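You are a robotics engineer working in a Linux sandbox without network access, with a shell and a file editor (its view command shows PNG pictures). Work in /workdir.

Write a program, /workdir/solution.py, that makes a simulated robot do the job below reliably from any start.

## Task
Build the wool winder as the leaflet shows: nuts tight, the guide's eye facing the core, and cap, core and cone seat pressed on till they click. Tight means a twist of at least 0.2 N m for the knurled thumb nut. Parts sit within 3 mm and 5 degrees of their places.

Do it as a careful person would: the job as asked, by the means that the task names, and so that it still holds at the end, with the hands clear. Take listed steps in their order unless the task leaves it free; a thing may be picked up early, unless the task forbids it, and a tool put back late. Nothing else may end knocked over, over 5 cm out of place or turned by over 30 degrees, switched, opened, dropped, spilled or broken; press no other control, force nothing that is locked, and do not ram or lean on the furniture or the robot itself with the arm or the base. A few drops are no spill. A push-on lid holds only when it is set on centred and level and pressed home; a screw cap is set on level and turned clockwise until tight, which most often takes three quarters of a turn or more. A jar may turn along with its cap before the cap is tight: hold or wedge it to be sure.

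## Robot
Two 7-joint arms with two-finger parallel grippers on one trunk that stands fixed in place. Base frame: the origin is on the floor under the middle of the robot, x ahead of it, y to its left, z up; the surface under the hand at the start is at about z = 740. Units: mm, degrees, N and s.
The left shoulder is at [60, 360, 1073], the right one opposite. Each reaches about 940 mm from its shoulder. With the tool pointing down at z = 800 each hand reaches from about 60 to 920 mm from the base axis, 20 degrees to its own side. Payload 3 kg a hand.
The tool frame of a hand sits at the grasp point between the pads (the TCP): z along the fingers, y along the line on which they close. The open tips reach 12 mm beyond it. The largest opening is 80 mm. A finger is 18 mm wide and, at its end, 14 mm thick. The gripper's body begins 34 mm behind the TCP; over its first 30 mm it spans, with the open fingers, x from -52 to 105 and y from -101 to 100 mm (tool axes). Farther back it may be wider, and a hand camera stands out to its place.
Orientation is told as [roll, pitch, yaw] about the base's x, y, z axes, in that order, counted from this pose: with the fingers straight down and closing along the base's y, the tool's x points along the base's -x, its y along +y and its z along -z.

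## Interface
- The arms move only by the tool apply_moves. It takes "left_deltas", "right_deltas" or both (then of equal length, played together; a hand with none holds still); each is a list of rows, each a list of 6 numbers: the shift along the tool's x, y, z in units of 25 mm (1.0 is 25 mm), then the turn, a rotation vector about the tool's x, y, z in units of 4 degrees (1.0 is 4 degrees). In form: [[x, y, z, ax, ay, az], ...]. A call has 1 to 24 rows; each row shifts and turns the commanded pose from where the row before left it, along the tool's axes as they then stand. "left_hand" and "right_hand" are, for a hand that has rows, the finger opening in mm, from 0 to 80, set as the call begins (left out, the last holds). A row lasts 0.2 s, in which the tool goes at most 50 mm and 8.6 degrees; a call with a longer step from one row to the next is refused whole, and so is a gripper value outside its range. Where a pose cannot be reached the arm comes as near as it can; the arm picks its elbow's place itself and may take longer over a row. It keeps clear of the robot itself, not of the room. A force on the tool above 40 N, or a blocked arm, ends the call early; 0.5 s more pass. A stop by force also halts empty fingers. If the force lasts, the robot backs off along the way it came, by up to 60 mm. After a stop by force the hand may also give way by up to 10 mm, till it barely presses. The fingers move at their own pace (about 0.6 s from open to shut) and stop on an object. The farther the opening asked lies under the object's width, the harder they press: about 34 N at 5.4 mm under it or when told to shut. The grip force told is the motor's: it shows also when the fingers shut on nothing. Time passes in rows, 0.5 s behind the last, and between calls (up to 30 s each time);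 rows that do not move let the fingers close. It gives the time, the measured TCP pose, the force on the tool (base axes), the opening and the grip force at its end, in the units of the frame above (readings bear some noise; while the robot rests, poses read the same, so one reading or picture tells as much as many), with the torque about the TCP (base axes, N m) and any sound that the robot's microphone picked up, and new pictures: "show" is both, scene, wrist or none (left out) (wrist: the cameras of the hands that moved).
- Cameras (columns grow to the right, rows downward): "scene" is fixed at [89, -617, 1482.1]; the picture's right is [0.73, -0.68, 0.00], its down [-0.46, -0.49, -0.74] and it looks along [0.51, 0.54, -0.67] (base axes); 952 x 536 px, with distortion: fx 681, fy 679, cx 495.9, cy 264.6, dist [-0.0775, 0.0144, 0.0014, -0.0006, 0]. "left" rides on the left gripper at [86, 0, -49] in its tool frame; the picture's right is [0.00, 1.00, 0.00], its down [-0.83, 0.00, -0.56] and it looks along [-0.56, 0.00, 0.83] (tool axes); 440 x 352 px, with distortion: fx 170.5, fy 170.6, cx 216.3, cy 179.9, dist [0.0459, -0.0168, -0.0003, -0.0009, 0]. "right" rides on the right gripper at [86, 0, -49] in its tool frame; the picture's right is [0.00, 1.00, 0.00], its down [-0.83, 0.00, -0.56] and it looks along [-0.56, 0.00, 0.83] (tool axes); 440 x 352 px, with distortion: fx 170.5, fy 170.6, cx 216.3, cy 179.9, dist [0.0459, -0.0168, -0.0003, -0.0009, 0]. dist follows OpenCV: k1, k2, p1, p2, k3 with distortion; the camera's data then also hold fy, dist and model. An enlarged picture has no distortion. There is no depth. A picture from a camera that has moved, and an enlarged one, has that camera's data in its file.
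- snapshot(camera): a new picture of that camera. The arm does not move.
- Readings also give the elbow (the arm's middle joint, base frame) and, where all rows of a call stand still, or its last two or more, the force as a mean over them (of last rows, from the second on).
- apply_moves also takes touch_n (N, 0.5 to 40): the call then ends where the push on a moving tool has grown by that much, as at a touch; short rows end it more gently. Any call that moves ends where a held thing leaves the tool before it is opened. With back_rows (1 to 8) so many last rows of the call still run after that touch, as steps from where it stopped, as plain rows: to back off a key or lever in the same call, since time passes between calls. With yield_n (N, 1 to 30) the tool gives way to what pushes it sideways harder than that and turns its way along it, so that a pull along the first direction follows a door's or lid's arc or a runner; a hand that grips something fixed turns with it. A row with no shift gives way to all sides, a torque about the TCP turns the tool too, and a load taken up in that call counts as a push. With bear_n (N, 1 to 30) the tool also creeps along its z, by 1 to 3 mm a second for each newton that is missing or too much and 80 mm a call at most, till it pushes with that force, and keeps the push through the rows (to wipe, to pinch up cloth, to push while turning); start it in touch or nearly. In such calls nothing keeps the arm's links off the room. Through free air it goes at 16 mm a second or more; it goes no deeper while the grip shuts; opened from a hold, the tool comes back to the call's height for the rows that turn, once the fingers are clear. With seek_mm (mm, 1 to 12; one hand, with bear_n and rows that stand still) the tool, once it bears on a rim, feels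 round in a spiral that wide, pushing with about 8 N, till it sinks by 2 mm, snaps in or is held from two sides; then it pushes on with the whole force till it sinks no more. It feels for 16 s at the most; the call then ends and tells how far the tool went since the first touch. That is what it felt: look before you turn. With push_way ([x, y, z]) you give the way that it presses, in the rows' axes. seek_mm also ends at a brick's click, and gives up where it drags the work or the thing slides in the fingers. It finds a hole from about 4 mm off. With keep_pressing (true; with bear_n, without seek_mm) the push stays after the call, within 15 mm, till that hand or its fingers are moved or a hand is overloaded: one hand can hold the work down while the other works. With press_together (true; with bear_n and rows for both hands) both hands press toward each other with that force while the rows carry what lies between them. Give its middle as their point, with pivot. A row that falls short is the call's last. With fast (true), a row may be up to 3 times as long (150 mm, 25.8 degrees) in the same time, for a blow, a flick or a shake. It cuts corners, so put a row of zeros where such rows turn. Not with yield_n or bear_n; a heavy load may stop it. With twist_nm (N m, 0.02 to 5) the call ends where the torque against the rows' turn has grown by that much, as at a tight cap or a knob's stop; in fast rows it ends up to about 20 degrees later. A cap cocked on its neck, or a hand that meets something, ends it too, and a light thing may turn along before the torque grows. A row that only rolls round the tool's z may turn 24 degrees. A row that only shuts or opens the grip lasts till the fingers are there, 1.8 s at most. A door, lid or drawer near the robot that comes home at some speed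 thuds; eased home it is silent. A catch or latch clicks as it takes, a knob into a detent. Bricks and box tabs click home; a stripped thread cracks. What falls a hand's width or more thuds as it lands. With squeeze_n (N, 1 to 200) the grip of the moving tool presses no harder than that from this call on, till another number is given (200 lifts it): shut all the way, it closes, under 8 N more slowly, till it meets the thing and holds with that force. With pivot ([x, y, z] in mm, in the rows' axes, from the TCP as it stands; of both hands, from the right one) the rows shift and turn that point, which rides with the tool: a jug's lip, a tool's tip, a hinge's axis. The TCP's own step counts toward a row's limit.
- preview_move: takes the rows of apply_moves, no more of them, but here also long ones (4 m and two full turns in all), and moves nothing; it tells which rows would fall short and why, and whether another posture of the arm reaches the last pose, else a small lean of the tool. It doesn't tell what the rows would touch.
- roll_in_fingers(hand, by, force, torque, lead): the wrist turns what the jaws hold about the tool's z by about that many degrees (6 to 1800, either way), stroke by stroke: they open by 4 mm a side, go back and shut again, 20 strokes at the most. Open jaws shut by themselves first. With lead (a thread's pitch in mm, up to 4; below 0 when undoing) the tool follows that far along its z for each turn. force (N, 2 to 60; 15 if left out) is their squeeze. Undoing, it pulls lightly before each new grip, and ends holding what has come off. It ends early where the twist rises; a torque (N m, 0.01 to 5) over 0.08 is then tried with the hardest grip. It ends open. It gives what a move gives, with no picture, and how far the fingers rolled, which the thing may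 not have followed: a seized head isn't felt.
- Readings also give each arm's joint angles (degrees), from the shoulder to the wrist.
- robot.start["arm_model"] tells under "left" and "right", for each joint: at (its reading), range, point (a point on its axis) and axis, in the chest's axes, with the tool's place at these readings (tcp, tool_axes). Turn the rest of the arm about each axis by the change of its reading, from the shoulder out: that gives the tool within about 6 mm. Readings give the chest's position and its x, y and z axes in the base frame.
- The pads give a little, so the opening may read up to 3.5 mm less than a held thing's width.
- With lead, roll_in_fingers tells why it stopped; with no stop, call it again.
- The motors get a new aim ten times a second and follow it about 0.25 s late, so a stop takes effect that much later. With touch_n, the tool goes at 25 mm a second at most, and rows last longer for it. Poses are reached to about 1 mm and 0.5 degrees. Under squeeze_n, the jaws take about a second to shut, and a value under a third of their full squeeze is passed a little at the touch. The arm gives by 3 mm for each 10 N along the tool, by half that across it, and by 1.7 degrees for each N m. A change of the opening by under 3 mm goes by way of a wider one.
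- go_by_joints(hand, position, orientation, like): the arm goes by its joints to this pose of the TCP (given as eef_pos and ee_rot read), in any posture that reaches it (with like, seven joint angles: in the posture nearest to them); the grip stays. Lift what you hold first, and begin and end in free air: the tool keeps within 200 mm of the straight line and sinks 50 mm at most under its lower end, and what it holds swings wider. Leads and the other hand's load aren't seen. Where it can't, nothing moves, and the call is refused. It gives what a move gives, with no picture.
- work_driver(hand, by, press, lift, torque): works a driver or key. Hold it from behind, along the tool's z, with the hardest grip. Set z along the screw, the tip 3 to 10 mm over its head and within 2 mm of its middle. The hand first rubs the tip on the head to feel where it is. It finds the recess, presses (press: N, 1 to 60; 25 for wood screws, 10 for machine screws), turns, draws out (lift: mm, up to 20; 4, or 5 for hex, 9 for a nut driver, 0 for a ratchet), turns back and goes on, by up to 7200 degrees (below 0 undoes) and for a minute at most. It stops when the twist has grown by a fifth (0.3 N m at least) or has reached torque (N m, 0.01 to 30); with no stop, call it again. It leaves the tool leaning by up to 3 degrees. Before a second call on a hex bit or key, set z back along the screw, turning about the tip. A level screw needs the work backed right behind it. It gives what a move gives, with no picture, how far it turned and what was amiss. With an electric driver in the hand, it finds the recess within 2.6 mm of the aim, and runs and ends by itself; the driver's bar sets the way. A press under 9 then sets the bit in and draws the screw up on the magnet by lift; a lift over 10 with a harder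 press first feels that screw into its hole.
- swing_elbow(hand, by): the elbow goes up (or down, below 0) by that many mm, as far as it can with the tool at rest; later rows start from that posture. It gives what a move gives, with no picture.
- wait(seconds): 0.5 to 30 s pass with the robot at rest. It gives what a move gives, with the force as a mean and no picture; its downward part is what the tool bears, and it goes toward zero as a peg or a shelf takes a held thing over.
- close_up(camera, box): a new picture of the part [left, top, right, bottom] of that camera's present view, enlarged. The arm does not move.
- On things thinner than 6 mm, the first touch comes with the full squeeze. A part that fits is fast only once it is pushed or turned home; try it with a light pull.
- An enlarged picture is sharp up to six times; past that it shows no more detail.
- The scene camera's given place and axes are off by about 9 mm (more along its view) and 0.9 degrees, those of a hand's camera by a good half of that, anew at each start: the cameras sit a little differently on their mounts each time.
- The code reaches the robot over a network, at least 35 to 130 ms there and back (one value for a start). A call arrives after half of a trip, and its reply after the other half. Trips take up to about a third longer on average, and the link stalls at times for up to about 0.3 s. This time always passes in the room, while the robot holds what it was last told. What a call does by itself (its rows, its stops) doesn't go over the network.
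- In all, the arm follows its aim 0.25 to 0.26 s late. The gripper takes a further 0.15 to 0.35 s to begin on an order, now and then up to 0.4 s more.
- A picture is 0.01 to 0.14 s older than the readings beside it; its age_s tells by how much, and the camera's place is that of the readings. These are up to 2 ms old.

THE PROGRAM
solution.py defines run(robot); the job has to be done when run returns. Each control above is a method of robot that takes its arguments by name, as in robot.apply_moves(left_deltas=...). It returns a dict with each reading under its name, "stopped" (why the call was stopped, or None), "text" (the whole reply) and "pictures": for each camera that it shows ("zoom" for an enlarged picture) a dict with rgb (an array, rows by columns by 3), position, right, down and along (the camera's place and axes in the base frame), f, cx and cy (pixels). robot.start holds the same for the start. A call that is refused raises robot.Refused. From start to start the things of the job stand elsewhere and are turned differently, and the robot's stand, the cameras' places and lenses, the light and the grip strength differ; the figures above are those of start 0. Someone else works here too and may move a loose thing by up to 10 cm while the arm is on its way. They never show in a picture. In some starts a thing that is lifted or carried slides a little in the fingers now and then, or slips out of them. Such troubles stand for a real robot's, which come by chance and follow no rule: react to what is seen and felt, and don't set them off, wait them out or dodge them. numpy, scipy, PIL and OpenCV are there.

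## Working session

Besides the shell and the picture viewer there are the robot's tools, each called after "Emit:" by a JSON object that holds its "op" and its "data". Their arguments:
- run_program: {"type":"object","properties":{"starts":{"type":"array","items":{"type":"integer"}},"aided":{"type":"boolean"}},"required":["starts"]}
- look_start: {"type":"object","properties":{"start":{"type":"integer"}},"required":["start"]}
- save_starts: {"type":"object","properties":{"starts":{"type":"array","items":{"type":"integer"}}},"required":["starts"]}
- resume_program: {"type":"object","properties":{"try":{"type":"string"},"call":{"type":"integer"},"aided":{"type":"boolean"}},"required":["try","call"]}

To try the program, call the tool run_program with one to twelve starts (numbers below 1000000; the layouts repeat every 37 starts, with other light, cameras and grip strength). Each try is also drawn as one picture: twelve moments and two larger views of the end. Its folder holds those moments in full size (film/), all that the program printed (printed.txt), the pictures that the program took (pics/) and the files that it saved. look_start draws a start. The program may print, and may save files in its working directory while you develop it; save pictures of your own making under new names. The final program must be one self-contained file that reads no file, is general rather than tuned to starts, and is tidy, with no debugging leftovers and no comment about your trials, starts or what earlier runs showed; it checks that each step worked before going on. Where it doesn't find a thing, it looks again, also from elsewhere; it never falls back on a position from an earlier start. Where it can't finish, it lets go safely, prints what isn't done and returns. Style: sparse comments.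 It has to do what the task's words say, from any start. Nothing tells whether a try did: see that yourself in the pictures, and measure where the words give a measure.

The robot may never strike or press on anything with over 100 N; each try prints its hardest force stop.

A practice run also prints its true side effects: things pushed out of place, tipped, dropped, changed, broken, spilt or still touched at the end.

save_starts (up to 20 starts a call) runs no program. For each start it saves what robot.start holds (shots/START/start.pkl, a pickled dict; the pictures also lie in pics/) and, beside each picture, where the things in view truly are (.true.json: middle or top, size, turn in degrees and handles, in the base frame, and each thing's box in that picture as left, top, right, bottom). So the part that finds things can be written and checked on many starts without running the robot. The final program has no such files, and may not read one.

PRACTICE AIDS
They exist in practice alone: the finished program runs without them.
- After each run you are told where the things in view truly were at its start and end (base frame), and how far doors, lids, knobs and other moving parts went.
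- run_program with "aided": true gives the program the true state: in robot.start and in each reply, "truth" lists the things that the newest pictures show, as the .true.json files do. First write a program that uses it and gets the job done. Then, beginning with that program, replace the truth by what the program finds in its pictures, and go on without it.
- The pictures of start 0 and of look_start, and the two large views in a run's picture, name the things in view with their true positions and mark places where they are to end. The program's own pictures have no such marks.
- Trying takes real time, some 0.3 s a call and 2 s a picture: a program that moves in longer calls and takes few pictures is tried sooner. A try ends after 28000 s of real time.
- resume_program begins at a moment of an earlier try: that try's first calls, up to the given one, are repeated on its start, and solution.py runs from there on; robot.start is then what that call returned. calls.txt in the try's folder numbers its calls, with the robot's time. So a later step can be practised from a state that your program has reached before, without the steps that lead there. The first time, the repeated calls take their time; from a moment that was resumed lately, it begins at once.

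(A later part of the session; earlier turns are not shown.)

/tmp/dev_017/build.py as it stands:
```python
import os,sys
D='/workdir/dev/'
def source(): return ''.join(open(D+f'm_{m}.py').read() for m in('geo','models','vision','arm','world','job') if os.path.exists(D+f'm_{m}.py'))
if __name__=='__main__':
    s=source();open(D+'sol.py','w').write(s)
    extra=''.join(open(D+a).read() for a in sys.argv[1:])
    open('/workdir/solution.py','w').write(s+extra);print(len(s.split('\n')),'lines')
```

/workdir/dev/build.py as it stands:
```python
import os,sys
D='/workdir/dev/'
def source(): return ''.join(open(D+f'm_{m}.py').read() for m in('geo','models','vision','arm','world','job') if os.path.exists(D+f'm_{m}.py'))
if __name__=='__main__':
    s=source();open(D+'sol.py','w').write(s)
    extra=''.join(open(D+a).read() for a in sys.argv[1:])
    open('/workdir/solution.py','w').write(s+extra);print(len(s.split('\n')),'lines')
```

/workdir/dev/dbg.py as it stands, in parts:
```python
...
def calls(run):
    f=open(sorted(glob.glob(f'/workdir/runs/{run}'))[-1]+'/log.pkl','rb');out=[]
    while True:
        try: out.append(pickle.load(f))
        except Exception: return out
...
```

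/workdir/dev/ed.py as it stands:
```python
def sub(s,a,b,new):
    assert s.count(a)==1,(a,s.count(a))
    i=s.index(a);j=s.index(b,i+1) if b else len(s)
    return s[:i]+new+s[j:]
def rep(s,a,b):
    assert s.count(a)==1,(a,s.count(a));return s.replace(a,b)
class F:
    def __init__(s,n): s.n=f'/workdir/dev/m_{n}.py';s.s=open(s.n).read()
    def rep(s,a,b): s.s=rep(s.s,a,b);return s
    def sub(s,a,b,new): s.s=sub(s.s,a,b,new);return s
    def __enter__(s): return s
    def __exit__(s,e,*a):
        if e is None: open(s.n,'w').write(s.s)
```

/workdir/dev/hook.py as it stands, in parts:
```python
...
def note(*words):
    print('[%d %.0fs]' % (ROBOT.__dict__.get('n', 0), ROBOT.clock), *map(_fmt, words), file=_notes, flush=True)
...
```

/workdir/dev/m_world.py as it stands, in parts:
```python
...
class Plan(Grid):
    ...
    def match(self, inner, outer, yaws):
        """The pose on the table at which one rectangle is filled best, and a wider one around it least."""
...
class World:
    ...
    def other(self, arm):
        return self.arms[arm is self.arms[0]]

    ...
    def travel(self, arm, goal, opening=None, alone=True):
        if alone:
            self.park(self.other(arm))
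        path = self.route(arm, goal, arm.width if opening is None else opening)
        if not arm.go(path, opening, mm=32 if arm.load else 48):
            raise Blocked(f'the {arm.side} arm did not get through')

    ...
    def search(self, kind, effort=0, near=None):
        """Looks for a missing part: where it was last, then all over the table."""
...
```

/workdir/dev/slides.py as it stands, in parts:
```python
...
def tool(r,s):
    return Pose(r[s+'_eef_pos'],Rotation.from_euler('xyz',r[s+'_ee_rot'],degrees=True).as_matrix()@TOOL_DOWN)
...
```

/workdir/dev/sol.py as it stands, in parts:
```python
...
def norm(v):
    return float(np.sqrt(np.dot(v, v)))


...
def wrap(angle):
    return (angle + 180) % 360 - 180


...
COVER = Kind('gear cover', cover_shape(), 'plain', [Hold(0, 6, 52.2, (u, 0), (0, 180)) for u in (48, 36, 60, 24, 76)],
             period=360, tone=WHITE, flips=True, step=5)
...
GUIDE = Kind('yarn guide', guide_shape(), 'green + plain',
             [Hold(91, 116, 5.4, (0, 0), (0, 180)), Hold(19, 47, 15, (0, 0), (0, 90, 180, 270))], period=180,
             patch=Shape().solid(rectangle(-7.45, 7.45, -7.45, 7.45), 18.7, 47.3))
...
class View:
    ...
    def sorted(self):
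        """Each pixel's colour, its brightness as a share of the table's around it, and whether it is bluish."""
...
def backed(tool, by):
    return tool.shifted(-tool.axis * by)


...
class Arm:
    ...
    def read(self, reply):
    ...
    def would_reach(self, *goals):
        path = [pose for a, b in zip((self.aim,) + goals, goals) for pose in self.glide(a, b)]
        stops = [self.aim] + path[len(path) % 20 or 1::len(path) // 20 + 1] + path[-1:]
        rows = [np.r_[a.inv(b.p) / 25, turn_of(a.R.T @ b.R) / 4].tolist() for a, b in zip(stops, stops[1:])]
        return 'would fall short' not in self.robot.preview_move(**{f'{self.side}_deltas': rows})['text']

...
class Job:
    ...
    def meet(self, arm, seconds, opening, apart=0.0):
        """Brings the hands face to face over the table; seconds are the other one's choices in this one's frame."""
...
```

```bash
cd /workdir/runs; sed -n 160,192p 029_start20/notes.txt | cut -c1-200; grep -n "hexagon\|TOOTH" ../dev/m_*.py | cut -c1-180; grep -n "def spins" -A8 ../dev/m_vision.py; grep -n "def seek" -A22 ../dev/m_arm.py
```

```text
[379 698s] set down crank [419.98 119.84 764.14]
[381 701s] == fit crank
[386 710s] study ((crank 0.71)) [420.15 119.91 763.59] [-0.34  0.18  0.92]
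[388 715s] examine crank ((crank 0.58)) [-0.07  0.23  0.25]
[388 715s] grasp left crank tcp in part [-0.  0. 22.] lean 6.44 roll (360.95 4.97) q7 -15.0
[391 719s]   shut 28.6 error [-0.23  1.29 -0.46] force [ 0.3 -0.2 -0.7]
[393 722s]   load (0.36 0.32) [ 0.85 -0.19 -0.49] [ 0.01 -0.56  0.4 ]
[393 722s]   base shift True [-0.16  0.03  0.  ]
[393 722s]   verify white gear 0.64 [ 0.48  0.59 -0.06] turn 1.02
[397 728s]   lowered 12.61 force [ 2.2 -1.3 -0.1] off [0.12 0.48]
[398 733s]   sought 12.88 force [-1.   0.4  1.3] off [0.66 0.22] clock: 732.6
[400 735s]   lowered 12.71 force [-0.9  0.1 -0.6] off [ 0.28 -0.38]
[401 740s]   sought 12.78 force [0.8 0.8 0.5] off [ 0.05 -0.22] clock: 740.5
[403 743s]   lowered 12.55 force [-0.4 -0.4  0.1] off [ 0.09 -0.17]
[404 749s]   sought 12.55 force [0.8 0.5 0.4] off [0.12 0.07] clock: 748.9
[406 752s]   lowered 12.61 force [ 0.2 -0.4 -1.1] off [ 0.07 -0.23]
[407 757s]   sought 12.51 force [-0.8  0.2  1.5] off [ 0.83 -0.14] clock: 756.6
[409 760s]   lowered 0.85 force [0.  0.4 0.7] off [ 0.36 -0.24]
[412 763s]   verify crank 0.34 [ 0.32 -0.07  0.75] turn -1.52
[414 764s]   verify crank 0.45 [0.58 0.21 0.54] turn 4.13
[414 764s] == fit platter
[417 771s] examine platter ((platter 0.65)) [0.87 1.44 0.09]
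[417 771s] grasp right platter tcp in part [ 0.  0. 35.] lean 0.0 roll (327.62 -11.72) q7 -21.5
[420 775s]   shut 21.8 error [ 0.55  0.43 -0.9 ] force [ 0.9 -0.2  1.3]
[422 775s] meeting [ 500.  -100.   869.6] [-0.07  0.99 -0.12] [-0.87 -0.    0.5 ] [499.18  26.07 869.04] [-0.07 -0.99 -0.12] [-0.5   0.14 -0.86] 0
[425 783s] socket 0.7 0.78 0.31 [-0.86  1.19  1.13]
[429 792s]   load (0.59 0.53) [ 0.38 -0.3  -0.08] [-0.01 -0.67  0.  ]
[429 792s]   base shift True [-0.81 -0.14  0.  ]
[429 792s]   verify orange gear 0.77 [ 0.76 -0.68  0.16] turn 5.01
[433 796s]   lowered 12.11 force [-0.2 -0.3 -0.3] off [0.64 1.41]
[434 800s]   sought 0.3 force [0.  0.1 0.4] off [1.03 1.25] clock: 800.5
[437 803s]   verify platter 0.67 [ 0.32 -0.32  0.51] turn 0.0
[437 803s] == fit axle cap
../dev/m_job.py:196:        return (180 - step * (0.5 + yaw / TOOTH[mate]) if kind in TOOTH else yaw), step
../dev/m_job.py:527:        span = TOOTH[kind] - 1 if kind is WHITE_GEAR else kind.period if kind.round else 18  # its hexagon is too faint
../dev/m_job.py:624:        """Shows the platter's underside to the other hand, to learn how its hexagon is turned."""
../dev/m_models.py:57:def gear(teeth, tip, hub, hexagon):
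../dev/m_models.py:65:    if hexagon:
../dev/m_models.py:199:# the gear whose turn decides how a part must be turned, and the part's step: a tooth or a side of the hexagon
../dev/m_models.py:202:TOOTH = {WHITE_GEAR: 10, YELLOW_GEAR: 15, ORANGE_GEAR: 30}
234:def spins(kind, pose, step, span=None):
235-    """The pose turned about the part's own axis, in steps."""
236-    span = kind.period if span is None else span
237-    return [pose @ Pose(R=rot_z(a)) for a in np.arange(-span / 2, span / 2 + 0.1, step)]
238-
239-
240-def centre_of(mask):
241-    x, y, w, h = cv2.boundingRect(mask.view(np.uint8))
242-    m = cv2.moments(mask[y:y + h + 1, x:x + w + 1].astype(np.uint8), True)
190:    def seek(self):
191-        self.pause(2, bear_n=8, seek_mm=4, **self.downward)
192-
193-    def tighten(self, angle, torque):
194-        """Turns a nut by an angle at most, with the hardest grip; tells whether the twist rose to this torque."""
195-        self.read(self.robot.roll_in_fingers(hand=self.side, by=int(angle), force=60, torque=torque, lead=1.0))
196-        note('  tighten', torque, [x for x in self.text.split('\n') if x.startswith(('fingers', 'stopped', 'heard'))])
197-        self.rebase()
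198-        return 'torque asked' in (self.stopped or '')
199-
200-    def rebase(self):
201-        """Counts the next move from where the tool is, so that it makes up for the error so far."""
202-        self.aim = self.pose
203-
204-    @property
205-    def wound(self):
206-        return abs(self.joints[0]) > 110 or max(abs(self.joints[2]), abs(self.joints[4])) > 70
207-
208-    def unwind(self):
209-        """Goes by the joints to the parking place, with the elbow straight up."""
210-        like = [18.0 * self.sign, -25.0, 0.0, 148.0, 0.0, 57.0, 18.0 * self.sign]
211-        self.read(self.robot.go_by_joints(hand=self.side, position=self.park.p.tolist(), orientation=[0.0] * 3,
212-                                          like=like))
```

```bash
cd /workdir/dev; cat m_arm.py | sed -n 1,237p
```

```text
# ---------------------------------------------------------------- the arms

LENS = Pose([86, 0, -49], np.array([[0, 1, 0], [-0.829, 0, -0.559], [-0.559, 0, 0.829]]).T)
STRETCH = 711.0
ROLLS = (-197.0, 107.0)


class Trouble(Exception):
    """A step did not work; it may be tried again."""


class Slipped(Trouble):
    pass


class Blocked(Trouble):
    pass


def note(*words):
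    pass


@functools.lru_cache(None)
def fingers(opening):
    shape, h = Shape(), opening / 2
    for side in (1, -1):
        tip = rectangle(-9, 9, side * h, side * (h + 14.5))
        knuckle = rectangle(-10.5, 10.5, side * (h + 9), side * (h + 27.5))
        shape.solid(tip, -8, 12).solid(knuckle, -34, -22)
        shape.pieces.append(np.r_[at_height(knuckle, -22), at_height(tip, -8)])
    return shape


PALM = (Shape().solid(rectangle(-23, 23, -101, 101), -70, -34).solid(rectangle(-32, 32, -101, 101), -100, -55)
        .solid(rectangle(-56, -23, -17, 17), -90, -50).solid(rectangle(68, 116, -23, 23), -97, -44)
        .solid(rectangle(23, 68, -20, 20), -100, -62))
WRIST = (Shape().solid(polygon(52, 12), -170, -100).solid(rectangle(-35, 35, -95, 95), -165, -100)
         .solid(polygon(75, 12), -280, -170))
HAND_CLOUD = np.r_[PALM.cloud(8), WRIST.cloud(25)]
HAND_CLOUD = HAND_CLOUD[np.maximum(PALM.distance(HAND_CLOUD), -HAND_CLOUD[:, 2] - 101) > -1]
# balls that fill the wrist's bend and the forearm's end: outward from the tool's axis, aside, toward the elbow
BEND = np.array([(88, 10, 0), (88, -35, 0), (88, -80, 0), (78, 35, 0), (60, -100, 0), (105, -45, 0), (88, -20, 70)])
UNDERSIDE = np.r_[at_height(polygon(16, 4), -52), at_height(polygon(40, 9), -35)]
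FINGER_CLOUD = np.r_[fingers(0).cloud(4.5), fingers(0).corners]
FINGER_CLOUD = FINGER_CLOUD[np.abs(FINGER_CLOUD[:, 1]) > 3]


def hand_cloud(opening):
    return np.r_[FINGER_CLOUD + np.sign(FINGER_CLOUD) * [0, opening / 2, 0], HAND_CLOUD]


def pointing_down(p, yaw=0.0, pitch=0.0):
    return Pose(p, rot_z(yaw) @ turn([0, pitch, 0]) @ TOOL_DOWN)


def backed(tool, by):
    return tool.shifted(-tool.axis * by)


def stacked(poses):
    return np.array([pose.p for pose in poses]), np.array([pose.R for pose in poses])


class Arm:
    def __init__(self, robot, side):
        self.robot, self.side, self.sign = robot, side, 1 if side == 'left' else -1
        self.shoulder = np.array([60.0, 360.0 * self.sign, 1073.0])
        self.park = pointing_down([430, 480 * self.sign, 1030])
        self.camera, self.optics = Camera(), robot.start['pictures'][side]
        self.load = self.grip = self.base = None
        self.clicks = 0
        self.read(robot.start)
        self.aim, self.held_width = self.pose, 0.0

    def read(self, reply):
        def reading(name):
            return reply[f'{self.side}_{name}']

        R = Rotation.from_euler('xyz', reading('ee_rot'), degrees=True).as_matrix() @ TOOL_DOWN
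        self.pose, self.joints = Pose(reading('eef_pos'), R), list(reading('joint angles'))
        self.force, self.torque = np.array(reading('contact_force')), np.array(reading('wrist_torque'))  # dev
        self.width, self.text, self.stopped = reading('gripper_width'), reply['text'], reply['stopped']
        heard = str(reply.get('heard'))
        self.clicks += heard.count('snap') - heard.count('pop')
        if self.load:
            self.load.pose = self.pose @ self.grip

    def posture(self, p, R):
        """How far the arm is stretched and its last joint is turned with the tool at these poses."""
        z = R[..., 2]
        back = self.shoulder - (p - 207 * z)
        along = (back * z).sum(-1)
        stretch = np.hypot(np.linalg.norm(back - along[..., None] * z, axis=-1) - 88, along)
        back = back + 150 * UP
        roll = self.sign * np.degrees(np.arctan2((back * R[..., 1]).sum(-1), (back * R[..., 0]).sum(-1)))
        return stretch, wrap(roll + 45) - 45

    def wrist(self, p, R):
        """Points under the wrist's bend, with the tool at these poses."""
        z = R[..., 2]
        back = unit(self.shoulder + 150 * UP - (p - 207 * z))
        aside = unit(np.cross(z, back))
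        centres = BEND @ np.stack([np.cross(aside, z), aside, back], -2) + (p - 207 * z)[..., None, :]
        return (centres[..., None, :] + UNDERSIDE).reshape(*p.shape[:-1], -1, 3)

    def strain(self, p, R, give=0.0):
        """Zero for easy poses, more near the arm's limits, infinite beyond them."""
        stretch, roll = self.posture(p, R)
        room = np.minimum(roll - ROLLS[0], ROLLS[1] - roll) - 20 * np.hypot(R[..., 0, 2], R[..., 1, 2])
        cost = np.maximum(stretch - 685, 0) / 12 + np.maximum(30 - room, 0) / 15
        return np.where((stretch < STRETCH) & (stretch > 230) & (room > -give), cost, np.inf)

    def effort(self, goal):
        """Roughly the seconds that it takes to get to a pose."""
        rolls = self.posture(*stacked([self.aim, goal]))[1]
        return max(norm(goal.p - self.aim.p) / 240, abs(rolls[1] - rolls[0]) / 42) / 3

    def glide(self, a, b):
        """Poses from a to b, rolling the way that the last joint allows."""
        lean = turn_of(swing(a.axis, b.axis))
        spin = Pose(R=(turn(lean) @ a.R).T @ b.R).yaw
        options = []
        for angle in (spin, spin - np.copysign(360, spin)):
            count = int(max(norm(b.p - a.p) / 8, np.hypot(angle, norm(lean)) / 2.5)) + 2
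            poses = [Pose(a.p + t * (b.p - a.p), turn(t * lean) @ a.R @ rot_z(t * angle))
                     for t in np.linspace(0, 1, count)]
            options.append((np.abs(np.diff(self.posture(*stacked(poses))[1])).max() > 90, abs(angle), poses))
        return min(options, key=lambda option: option[:2])[2]

    def rows(self, path, mm, degrees):
        """Rows along a path, none longer than given; a pose given twice is a stop at a corner."""
        rows, last, spent = [], self.aim, 0.0

        def step_to(pose):
            nonlocal last, spent
            rows.append(np.r_[last.inv(pose.p) / 25, turn_of(last.R.T @ pose.R) / 4].tolist())
            last, spent = pose, 0.0

        for a, b in zip([self.aim] + path, path):
            vector = turn_of(a.R.T @ b.R)
            length, done = max(norm(b.p - a.p) / mm, norm(vector) / degrees), 0.0
            while spent + length - done > 1:
                done += 1 - spent
                step_to(Pose(a.p + (b.p - a.p) * done / length, a.R @ turn(vector * done / length)))
            spent += length - done
            if a is b and spent:
                step_to(b)
                step_to(b)
        step_to(path[-1])
        return rows

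    def play(self, rows, opening=None, **options):
        """Plays rows; tells whether they ran to their end."""
        if opening is not None:
            options[f'{self.side}_hand'] = float(np.clip(opening, 0, 80))
        for i in range(0, len(rows), 24):
            self.read(self.robot.apply_moves(**{f'{self.side}_deltas': rows[i:i + 24]}, **options))
            for row in np.array(rows[i:i + 24]):
                self.aim = self.aim @ Pose(row[:3] * 25, turn(row[3:] * 4))
            cut_short = bool(self.stopped) or 'out of reach' in self.text
            if 'on the row' in self.text:
                self.aim = Pose(self.pose.p, self.aim.R if not np.any(np.array(rows)[:, 3:]) else self.pose.R)
            elif cut_short or 'bear_n' in options or 'yield_n' in options:
                self.aim = self.pose
            if self.load and self.width < max(self.held_width - 5, 2):
                raise Slipped(f'the {self.load.kind.name} left the fingers')
            if cut_short:
                return False
        return True

    def go(self, path, opening=None, mm=48.0, degrees=8.3, **options):
        path = path if isinstance(path, list) else [path]
        return self.play(self.rows(path, mm, degrees), opening, **options)

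    def pause(self, rows=1, opening=None, **options):
        return self.play([[0.0] * 6] * rows, opening, **options)

    def roll(self, angle, step=24.0, **options):
        count = int(abs(angle) / step) + 1
        return self.play([[0.0] * 5 + [float(angle) / count / 4]] * count, **options)

    @property
    def downward(self):
        down = self.aim.R.T @ -UP
        return {'push_way': down.tolist()} if down[2] < 0.999 else {}

    def seek(self):
        self.pause(2, bear_n=8, seek_mm=4, **self.downward)

    def tighten(self, angle, torque):
        """Turns a nut by an angle at most, with the hardest grip; tells whether the twist rose to this torque."""
        self.read(self.robot.roll_in_fingers(hand=self.side, by=int(angle), force=60, torque=torque, lead=1.0))
        note('  tighten', torque, [x for x in self.text.split('\n') if x.startswith(('fingers', 'stopped', 'heard'))])
        self.rebase()
        return 'torque asked' in (self.stopped or '')

    def rebase(self):
        """Counts the next move from where the tool is, so that it makes up for the error so far."""
        self.aim = self.pose

    @property
    def wound(self):
        return abs(self.joints[0]) > 110 or max(abs(self.joints[2]), abs(self.joints[4])) > 70

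    def unwind(self):
        """Goes by the joints to the parking place, with the elbow straight up."""
        like = [18.0 * self.sign, -25.0, 0.0, 148.0, 0.0, 57.0, 18.0 * self.sign]
        self.read(self.robot.go_by_joints(hand=self.side, position=self.park.p.tolist(), orientation=[0.0] * 3,
                                          like=like))
        self.rebase()

    def would_reach(self, *goals):
        path = [pose for a, b in zip((self.aim,) + goals, goals) for pose in self.glide(a, b)]
        stops = [self.aim] + path[len(path) % 20 or 1::len(path) // 20 + 1] + path[-1:]
        rows = [np.r_[a.inv(b.p) / 25, turn_of(a.R.T @ b.R) / 4].tolist() for a, b in zip(stops, stops[1:])]
        return 'would fall short' not in self.robot.preview_move(**{f'{self.side}_deltas': rows})['text']

    def picture(self, box):
        reply = self.robot.close_up(camera=self.side, box=[int(x) for x in box])
        return View(reply['pictures']['zoom'], self.camera, (fingers(round(self.width)), self.pose))

    def look(self, points, margin=8.0):
        """An enlarged picture that holds these points."""
        q = (self.pose @ LENS @ Pose(self.camera.mount[:3], turn(self.camera.mount[3:6]))).inv(points)
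        depth = np.maximum(q[:, 2:], 20)
        flat = q[:, :2] / depth
        r2 = np.minimum((flat ** 2).sum(1, keepdims=True), 2)
        f, (k1, k2) = self.optics['f'], self.optics['dist'][:2]
        pixels = f * flat * (1 + k1 * r2 + k2 * r2 ** 2) + [self.optics['cx'], self.optics['cy']]
        size = np.array(self.optics['rgb'].shape[1::-1])
        low, high = (np.clip(x, 0, size) for x in (pixels.min(0), pixels.max(0)))
        extent = size * np.clip(((high - low + 2 * f * margin / depth.mean()) / size).max(), 1 / 5.5, 1)
        corner = np.clip((low + high - extent) / 2, 0, size - extent)
        return self.picture(np.r_[corner, corner + extent])
```

```bash
cd /workdir/dev; export OMP_NUM_THREADS=1 OPENBLAS_NUM_THREADS=1; cat dbg.py | head -40; sed -n 330,340p ../runs/029_start23/calls.txt | cut -c1-300; cat hook.py | head -70
```

```text
import pickle,sys,time,glob
from sol import *
from mont import mont
np.set_printoptions(precision=2,suppress=True,linewidth=170)
PAL=dict(table=(90,140,90),plain=(255,255,255),blue=(255,80,0),teal=(255,255,0),green=(0,255,0),yellow=(0,255,255),red=(0,0,255),wood=(0,120,200))
def labels(v):
    n,t=v.sorted[:2];im=np.zeros(v.rgb.shape,np.uint8)
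    for k,c in PAL.items():im[n==COLOURS.index(k)]=c
    im[(n==2)&(t<.62)]=(0,0,0);return im
def draw(v,items,z=1,im=None):
    im=cv2.resize(v.rgb[...,::-1] if im is None else im,None,fx=z,fy=z,interpolation=cv2.INTER_CUBIC)
    for shape,pose in items:
        e=Edges(v,shape,pose)
        for p in e.pixels: cv2.circle(im,tuple((((p+.5)*z-.5)*8).astype(int)),8,(255,0,255),-1,cv2.LINE_AA,3)
    return im
def load(run): return pickle.load(open(glob.glob(f'/workdir/runs/{run}')[0]+'/log.pkl','rb'))
def calls(run):
    f=open(sorted(glob.glob(f'/workdir/runs/{run}'))[-1]+'/log.pkl','rb');out=[]
    while True:
        try: out.append(pickle.load(f))
        except Exception: return out
def opened(r):
    r=dict(r);r['pictures']={n:{**p,'rgb':cv2.imdecode(p['rgb'],1)} for n,p in r['pictures'].items()};return r
class End(BaseException): pass
class Replay:
    replayed=True
    class Refused(Exception):pass
    def __init__(s,run,stop=10**9):
        s.L=calls(run);s.start=opened(s.L[0][2]);s.n=0;s.clock=0;s.stop=stop
    def __getattr__(s,name):
        def call(**k):
            s.n+=1
            if s.n>=min(len(s.L),s.stop): raise End()
            if name=='preview_move' and s.L[s.n][0]!=name: s.n-=1;return {'text':''}
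            while s.L[s.n][0]!=name and (name=='close_up' or s.L[s.n][0]=='preview_move'): s.n+=1
            if s.L[s.n][0]!=name:
                s.n-=1;m=s.n
                while s.L[m][0] not in('apply_moves','start'):m-=1
                return opened(s.L[m][2])
            r=s.L[s.n][2];s.clock=r.get('clock',s.clock);return opened(r)
330 574.2 s apply_moves
331 575.9 s apply_moves
332 577.1 s apply_moves
333 577.3 s preview_move
334 577.3 s preview_move
335 577.4 s preview_move
336 577.5 s preview_move
337 577.5 s preview_move
338 577.6 s preview_move
339 577.6 s preview_move
340 577.7 s preview_move


# ---- development hook
import pickle as _pickle, time as _time, traceback as _tb
np.set_printoptions(precision=2, suppress=True, linewidth=200)
class _Logged:
    def __init__(s, robot):
        s._r, s.start, s.Refused, s.log, s.clock = robot, robot.start, robot.Refused, open('log.pkl', 'wb'), robot.start['clock']
        s.truth = {}
        s._put('start', {}, robot.start)
    def _put(s, name, k, r):
        r = dict(r)
        r['pictures'] = {n: {**p, 'rgb': cv2.imencode('.png', np.ascontiguousarray(p['rgb']))[1]} for n, p in (r.get('pictures') or {}).items()}
        _pickle.dump((name, k, r), s.log); s.log.flush()
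    def __getattr__(s, name):
        def call(**k):
            r = getattr(s._r, name)(**k)
            s.clock = r.get('clock', s.clock); s.n = s.__dict__.get('n', 0) + 1
            s._put(name, k, r)
            return r
        return call
_notes = open('notes.txt', 'w') if __name__ != 'sol' else None
def _fmt(w):
    if isinstance(w, (float, np.floating)): return round(float(w), 2)
    if isinstance(w, (tuple, list)): return '(' + ' '.join(str(_fmt(x)) for x in w) + ')'
    return w
def note(*words):
    print('[%d %.0fs]' % (ROBOT.__dict__.get('n', 0), ROBOT.clock), *map(_fmt, words), file=_notes, flush=True)
cv2.setNumThreads(1)
_KINDS = {k.name: k for k in PARTS + (BASE, LEAFLET, WALL, RACK, STAND)}
def _state(job):
    w = job.world; P = lambda p: p and (p.p, p.R)
    return dict(things=[(t.kind.name, P(t.pose), {k.name: v for k, v in t.scores.items()}, t.seat and job.seats.index(t.seat)) for t in w.things],
                done=[s.done for s in job.seats], table=w.table,
                arms=[(vars(a.camera), P(a.base), P(a.aim), P(a.pose), a.width, a.load and w.things.index(a.load), P(a.grip), a.held_width) for a in w.arms])
def _restore(job, st, live=False):
    w = job.world; P = lambda p: p and Pose(*p)
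    w.things, w.table, w.surveyed = [], st['table'], True
    for name, pose, scores, seat in st['things']:
        t = Thing(_KINDS[name], P(pose)); t.scores = {_KINDS[k]: v for k, v in scores.items()}; w.things.append(t)
        if seat is not None: t.seat = job.seats[seat]; t.seat.thing = t
    for s, d in zip(job.seats, st['done']): s.done = d
    w.base, w.rack = w.parts(BASE)[0], w.parts(RACK)[0]
    for a, (cam, base, aim, pose, width, load, grip, held) in zip(w.arms, st['arms']):
        vars(a.camera).update(cam); a.base = P(base)
        if not live: a.aim, a.pose, a.width = P(aim), P(pose), width
        a.load, a.grip, a.held_width = (None if load is None else w.things[load]), P(grip), held
def _saving(f):
    def g(self, *a, **k):
        if type(ROBOT).__name__ != 'Replay':
            _pickle.dump(_state(self), open('state_%d.pkl' % ROBOT.__dict__.get('n', 0), 'wb'))
        if f.__name__ != 'recover': note('==', f.__name__, a[0].kind.name)
        return f(self, *a, **k)
    return g
for _n in ('fit', 'press', 'screw', 'recover'): setattr(Job, _n, _saving(getattr(Job, _n)))
_run = run
def run(robot):
    global ROBOT
    ROBOT = robot if type(robot).__name__ == 'Replay' else _Logged(robot)
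    t = _time.process_time()
    try:
        _run(ROBOT)
    except Exception:
        if type(robot).__name__ == 'Replay': raise
        note(_tb.format_exc()); print(_tb.format_exc()[-600:])
    print('cpu %.0f s, clock %.0f s' % (_time.process_time() - t, ROBOT.clock))
```

```bash
cd /workdir/runs; python - <<'E'
import glob,re
import numpy as np
v=[];meet=[]
for f in sorted(glob.glob('02[6-9]_*/notes.txt')):
    L=open(f).read().split('\n')
    for i,l in enumerate(L):
        if re.search(r'grasp \w+ thumb nut',l):
            seq=[];sp=False
            for m in L[i+1:i+30]:
                if '== fit' in m or 'grasp' in m or 'screw' in m: break
                if 'lowered' in m or 'sought' in m: seq.append(m.split()[2][0]+m.split()[3])
                if 'verify tension' in m: sp=True
                if 'TROUBLE' in m: seq.append('FAIL')
            if seq: v.append((sp,' '.join(seq)))
        if 'meeting' in l or 'cannot meet' in l:
            a=int(re.match(r'\[(\d+)',l).group(1)); b=int(re.match(r'\[(\d+)',L[i-1]).group(1))
            meet.append((a-b,f.split('/')[0]))
print([s for sp,s in v if sp]); print([s for sp,s in v if not sp]); print(sorted(meet)[-20:], len(meet))
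E
```

```text
['FAIL', 'FAIL', 'l5.93', 'l15.61 s6.52', 'FAIL', 'l6.3', 'l15.33 s6.73', 'FAIL', 'l15.15 s6.25', 'l5.68', 'l6.38', 'l6.0', 'l6.74', 'l6.24', 'l6.36', 'l6.29', 'l6.38', 'l5.88', 'l6.94', 'l6.87', 'l6.11', 'l6.71', 'l6.24', 'l6.29', 'l6.85', 'l6.46', 'l6.33', 'l5.89', 'l6.68', 'l6.57', 'l6.8', 'l6.16', 'l7.02 s7.01 FAIL', 'l14.98 s6.07', 'l6.84', 'l6.12', 'l6.91', 'l6.81', 'l15.17 s6.37']
['l15.71 s5.81', 'FAIL', 'l6.1', 'FAIL', 'FAIL', 'l5.42', 'l5.8', 'FAIL', 'FAIL', 'l15.36 s5.98', 'l6.46', 'FAIL', 'l6.07', 'l5.47', 'l15.94 s2.84', 'FAIL', 'l7.2 s7.1 FAIL', 'l16.54 s6.54', 'FAIL', 'l15.85 s13.25 l13.25 s11.75 FAIL', 'l16.79 s13.37 l13.27 s11.16 l10.36 s6.96', 'l6.35', 'FAIL', 'l14.93 s5.43', 'l5.53', 'FAIL', 'l6.41', 'l16.07 s6.17', 'l6.51', 'FAIL', 'l6.03', 'l5.65', 'l6.34', 'l5.48', 'l6.21', 'FAIL', 'l16.24 s6.25', 'l16.67 s6.47', 'l6.19', 'l5.88', 'l15.12 s4.92', 'l5.28', 'l6.67', 'l5.3', 'l5.48', 'l6.64', 'l6.41', 'l6.58', 'l15.02 s5.42', 'l6.79', 'l15.87 s5.98', 'l5.68', 'l6.06', 'l7.12 s6.62', 'l6.95', 'l6.45', 'l5.61', 'FAIL', 'l6.39', 'l6.46', 'l6.56', 'l5.54', 'l6.32', 'l6.42', 'l6.14', 'l6.5', 'l5.86', 'l6.05', 'l15.12 s5.51', 'l5.96', 'l5.67', 'l15.53 s5.33', 'l5.81', 'l6.03', 'l6.34', 'l5.87', 'FAIL', 'l5.8', 'l5.73', 'l6.05', 'l5.42', 'l6.1', 'l6.12', 'l5.82', 'l5.92', 'l6.3', 'l5.56', 'l6.41', 'l5.64', 'l15.78 s6.08', 'FAIL', 'l6.03', 'l5.79', 'FAIL']
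[(2, '028_start128'), (2, '029_start152'), (2, '029_start154'), (2, '029_start157'), (2, '029_start159'), (2, '029_start161'), (2, '029_start161'), (2, '029_start20'), (2, '029_start21'), (2, '029_start22'), (2, '029_start24'), (2, '029_start25'), (2, '029_start26'), (4, '026_start47'), (6, '026_start55'), (8, '026_start47'), (19, '027_start74'), (24, '027_start77'), (66, '029_start23'), (80, '029_start23')] 68
```

```bash
cd /workdir/dev; export OMP_NUM_THREADS=1 OPENBLAS_NUM_THREADS=1; python - <<'E'
from dbg import *
import collections,re
L=calls('029_start23')
print(L[332][2]['left_joint angles'],L[332][2]['left_eef_pos'],L[332][2]['left_ee_rot'])
for i in list(range(333,343))+[425,426,427,428,488,489,490]:
    n,k,r=L[i]
    print(i,n,list(k)[0],len(list(k.values())[0]),r['text'][:420].replace('\n',' | '))
E
```

```text
[49.8, 57.2, 15.7, 76.7, -17.7, 48.6, -34.4] [409.1, -283.4, 773.4] [-0.1, 0.2, -104.8]
333 preview_move left_deltas 16 every row is in reach
334 preview_move right_deltas 16 right hand would fall short: row 4, 5, 6, 7, 8, 9, 10, 11, 12, 13, 14, 15, 16 (row 4: the arm would meet the other arm; short by 28.0 mm and 7.0 degrees; no clear posture reaches the last pose from here; it does with the tool turned by [-1.0, 3.0, 30.0] degrees about the base axes)
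335 preview_move left_deltas 16 every row is in reach
336 preview_move right_deltas 16 right hand would fall short: row 4, 5, 6, 7, 8, 9, 10, 11, 12, 13, 14, 15, 16 (row 4: the arm would meet the other arm; short by 26.0 mm and 6.0 degrees; no clear posture reaches the last pose from here; it does with the tool turned by [-12.0, 0.0, 28.0] degrees about the base axes)
337 preview_move left_deltas 17 every row is in reach
338 preview_move right_deltas 16 right hand would fall short: row 4, 5, 6, 7, 8, 9, 10, 11, 12, 13, 14, 15, 16 (row 4: the arm would meet the other arm; short by 22.0 mm and 6.0 degrees; no clear posture reaches the last pose from here; it does with the tool turned by [-15.0, 0.0, 3.0] degrees about the base axes)
339 preview_move left_deltas 16 every row is in reach
340 preview_move right_deltas 16 right hand would fall short: row 4, 5, 6, 7, 8, 9, 10, 11, 12, 13, 14, 15, 16 (row 4: the arm would meet the other arm; short by 19.0 mm and 5.0 degrees; no clear posture reaches the last pose from here; it does with the tool turned by [7.0, 4.0, 29.0] degrees about the base axes)
341 preview_move left_deltas 16 every row is in reach
342 preview_move right_deltas 16 right hand would fall short: row 4, 5, 6, 7, 8, 9, 10, 11, 12, 13, 14, 15, 16 (row 4: the arm would meet the other arm; short by 24.0 mm and 6.0 degrees; no clear posture reaches the last pose from here; it does with the tool turned by [-4.0, 3.0, 30.0] degrees about the base axes)
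425 preview_move left_deltas 16 every row is in reach
426 preview_move right_deltas 16 right hand would fall short: row 5, 6, 7, 8, 9, 10, 11, 12, 13, 14, 15, 16 (row 5: the arm would meet the other arm; short by 5.0 mm and 1.0 degrees; no clear posture reaches the last pose from here)
427 preview_move left_deltas 16 every row is in reach
428 preview_move right_deltas 16 right hand would fall short: row 6, 7, 8, 9, 10, 11, 12, 13, 14, 15, 16 (row 6: the arm would meet the other arm; short by 32.0 mm and 7.0 degrees; no clear posture reaches the last pose from here; it does with the tool turned by [-12.0, 0.0, 28.0] degrees about the base axes)
488 preview_move right_deltas 15 right hand would fall short: row 14, 15 (row 14: the arm would meet the other arm; short by 22.0 mm and 0.0 degrees; no clear posture reaches the last pose from here; it does with the tool turned by [4.0, 4.0, 29.0] degrees about the base axes)
489 preview_move left_deltas 17 every row is in reach
490 preview_move right_deltas 16 every row is in reach
```

```bash
cd /workdir/dev; export OMP_NUM_THREADS=1 OPENBLAS_NUM_THREADS=1; python - <<'E'
from ed import F
with F('job') as f:
    f.rep("""            if np.isfinite(cost) and arm.would_reach(*aside, tool) and other.would_reach(backed(second, 60), second):
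                note('meeting', tool.p, tool.axis, tool.R[:, 0], second.p, second.axis, second.R[:, 0], len(aside))
                for pose in aside:
                    world.travel(arm, pose)
                world.travel(other, backed(second, 60 * bool(apart)), opening, alone=False)
""","""            if np.isinf(cost) or not arm.would_reach(*aside, tool):
                continue
            for pose in aside:
                world.travel(arm, pose)
            if other.would_reach(backed(second, 60), second):
                note('meeting', tool.p, tool.axis, tool.R[:, 0], second.p, second.axis, second.R[:, 0], len(aside))
                world.travel(other, backed(second, 60 * bool(apart)), opening, alone=False)
""")
    f.rep("{'screw': 7.0, 'press': 6.0}","{'screw': 8.0, 'press': 6.0}")
    f.rep("""            if norm((thing.centre - goal(kind.middle))[:2]) > 5.8:
""","""            if norm((thing.pose.p - goal.p)[:2]) > 5.8:
""")
    f.rep("wrap(thing.pose.yaw - goal.yaw) * seat.kind.round","wrap(thing.pose.yaw - goal.yaw) * (seat.kind not in (COVER, GUIDE))")
E
python build.py hook.py; python final.py | tail -8; cd ../runs; python - <<'E'
import glob,re,collections
import numpy as np
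v=collections.defaultdict(list)
for f in sorted(glob.glob('02[7-9]_*/notes.txt')):
    L=open(f).read().split('\n')
    for i,l in enumerate(L):
        g=re.search(r'grasp \w+ (.*) tcp',l)
        if g:
            seq=[];fail=False
            for m in L[i+1:i+30]:
                if '== ' in m or 'grasp' in m or 'screw' in m: break
                if 'lowered' in m or 'sought' in m: seq.append(float(m.split()[3]))
                if 'TROUBLE' in m: fail=True;break
            if seq: v[g.group(1)].append((seq[-1],fail))
for k,x in v.items():
    ok=[a for a,f in x if not f]
    print(k,len(ok),np.percentile(ok,[0,50,90,100]).round(1),'fails',[a for a,f in x if f])
E
```

```text
2423 lines
unused def press 2245
unused def screw 2281
unused var spent 857
2391 lines
white gear 32 [-0.4  0.6  0.9  1.9] fails [2.95]
yellow gear 32 [-0.4  0.3  0.8  1.3] fails []
orange gear 32 [-0.2  0.4  0.8  1.3] fails [5.35]
spacer 64 [-0.5  0.2  0.7  1.4] fails []
gear cover 32 [-0.6  0.4  1.6  1.8] fails [3.47]
thumb nut 95 [4.9 6.2 6.7 7. ] fails [7.01]
crank 32 [-0.5  0.5  1.1  1.7] fails [-1.37, 11.98, 12.99, 12.16, 13.22]
platter 32 [-0.9  0.2  0.8  1. ] fails []
axle cap 32 [-0.1  1.9  2.4  3.2] fails []
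core 32 [-0.3  0.7  1.1  2.9] fails []
tension disc 63 [-6.  -0.1  0.7  1.1] fails [25.88]
tension spring 31 [-1.4  0.2  0.6  1.1] fails [14.62]
cone seat 31 [-0.   0.7  0.9  1.3] fails []
```

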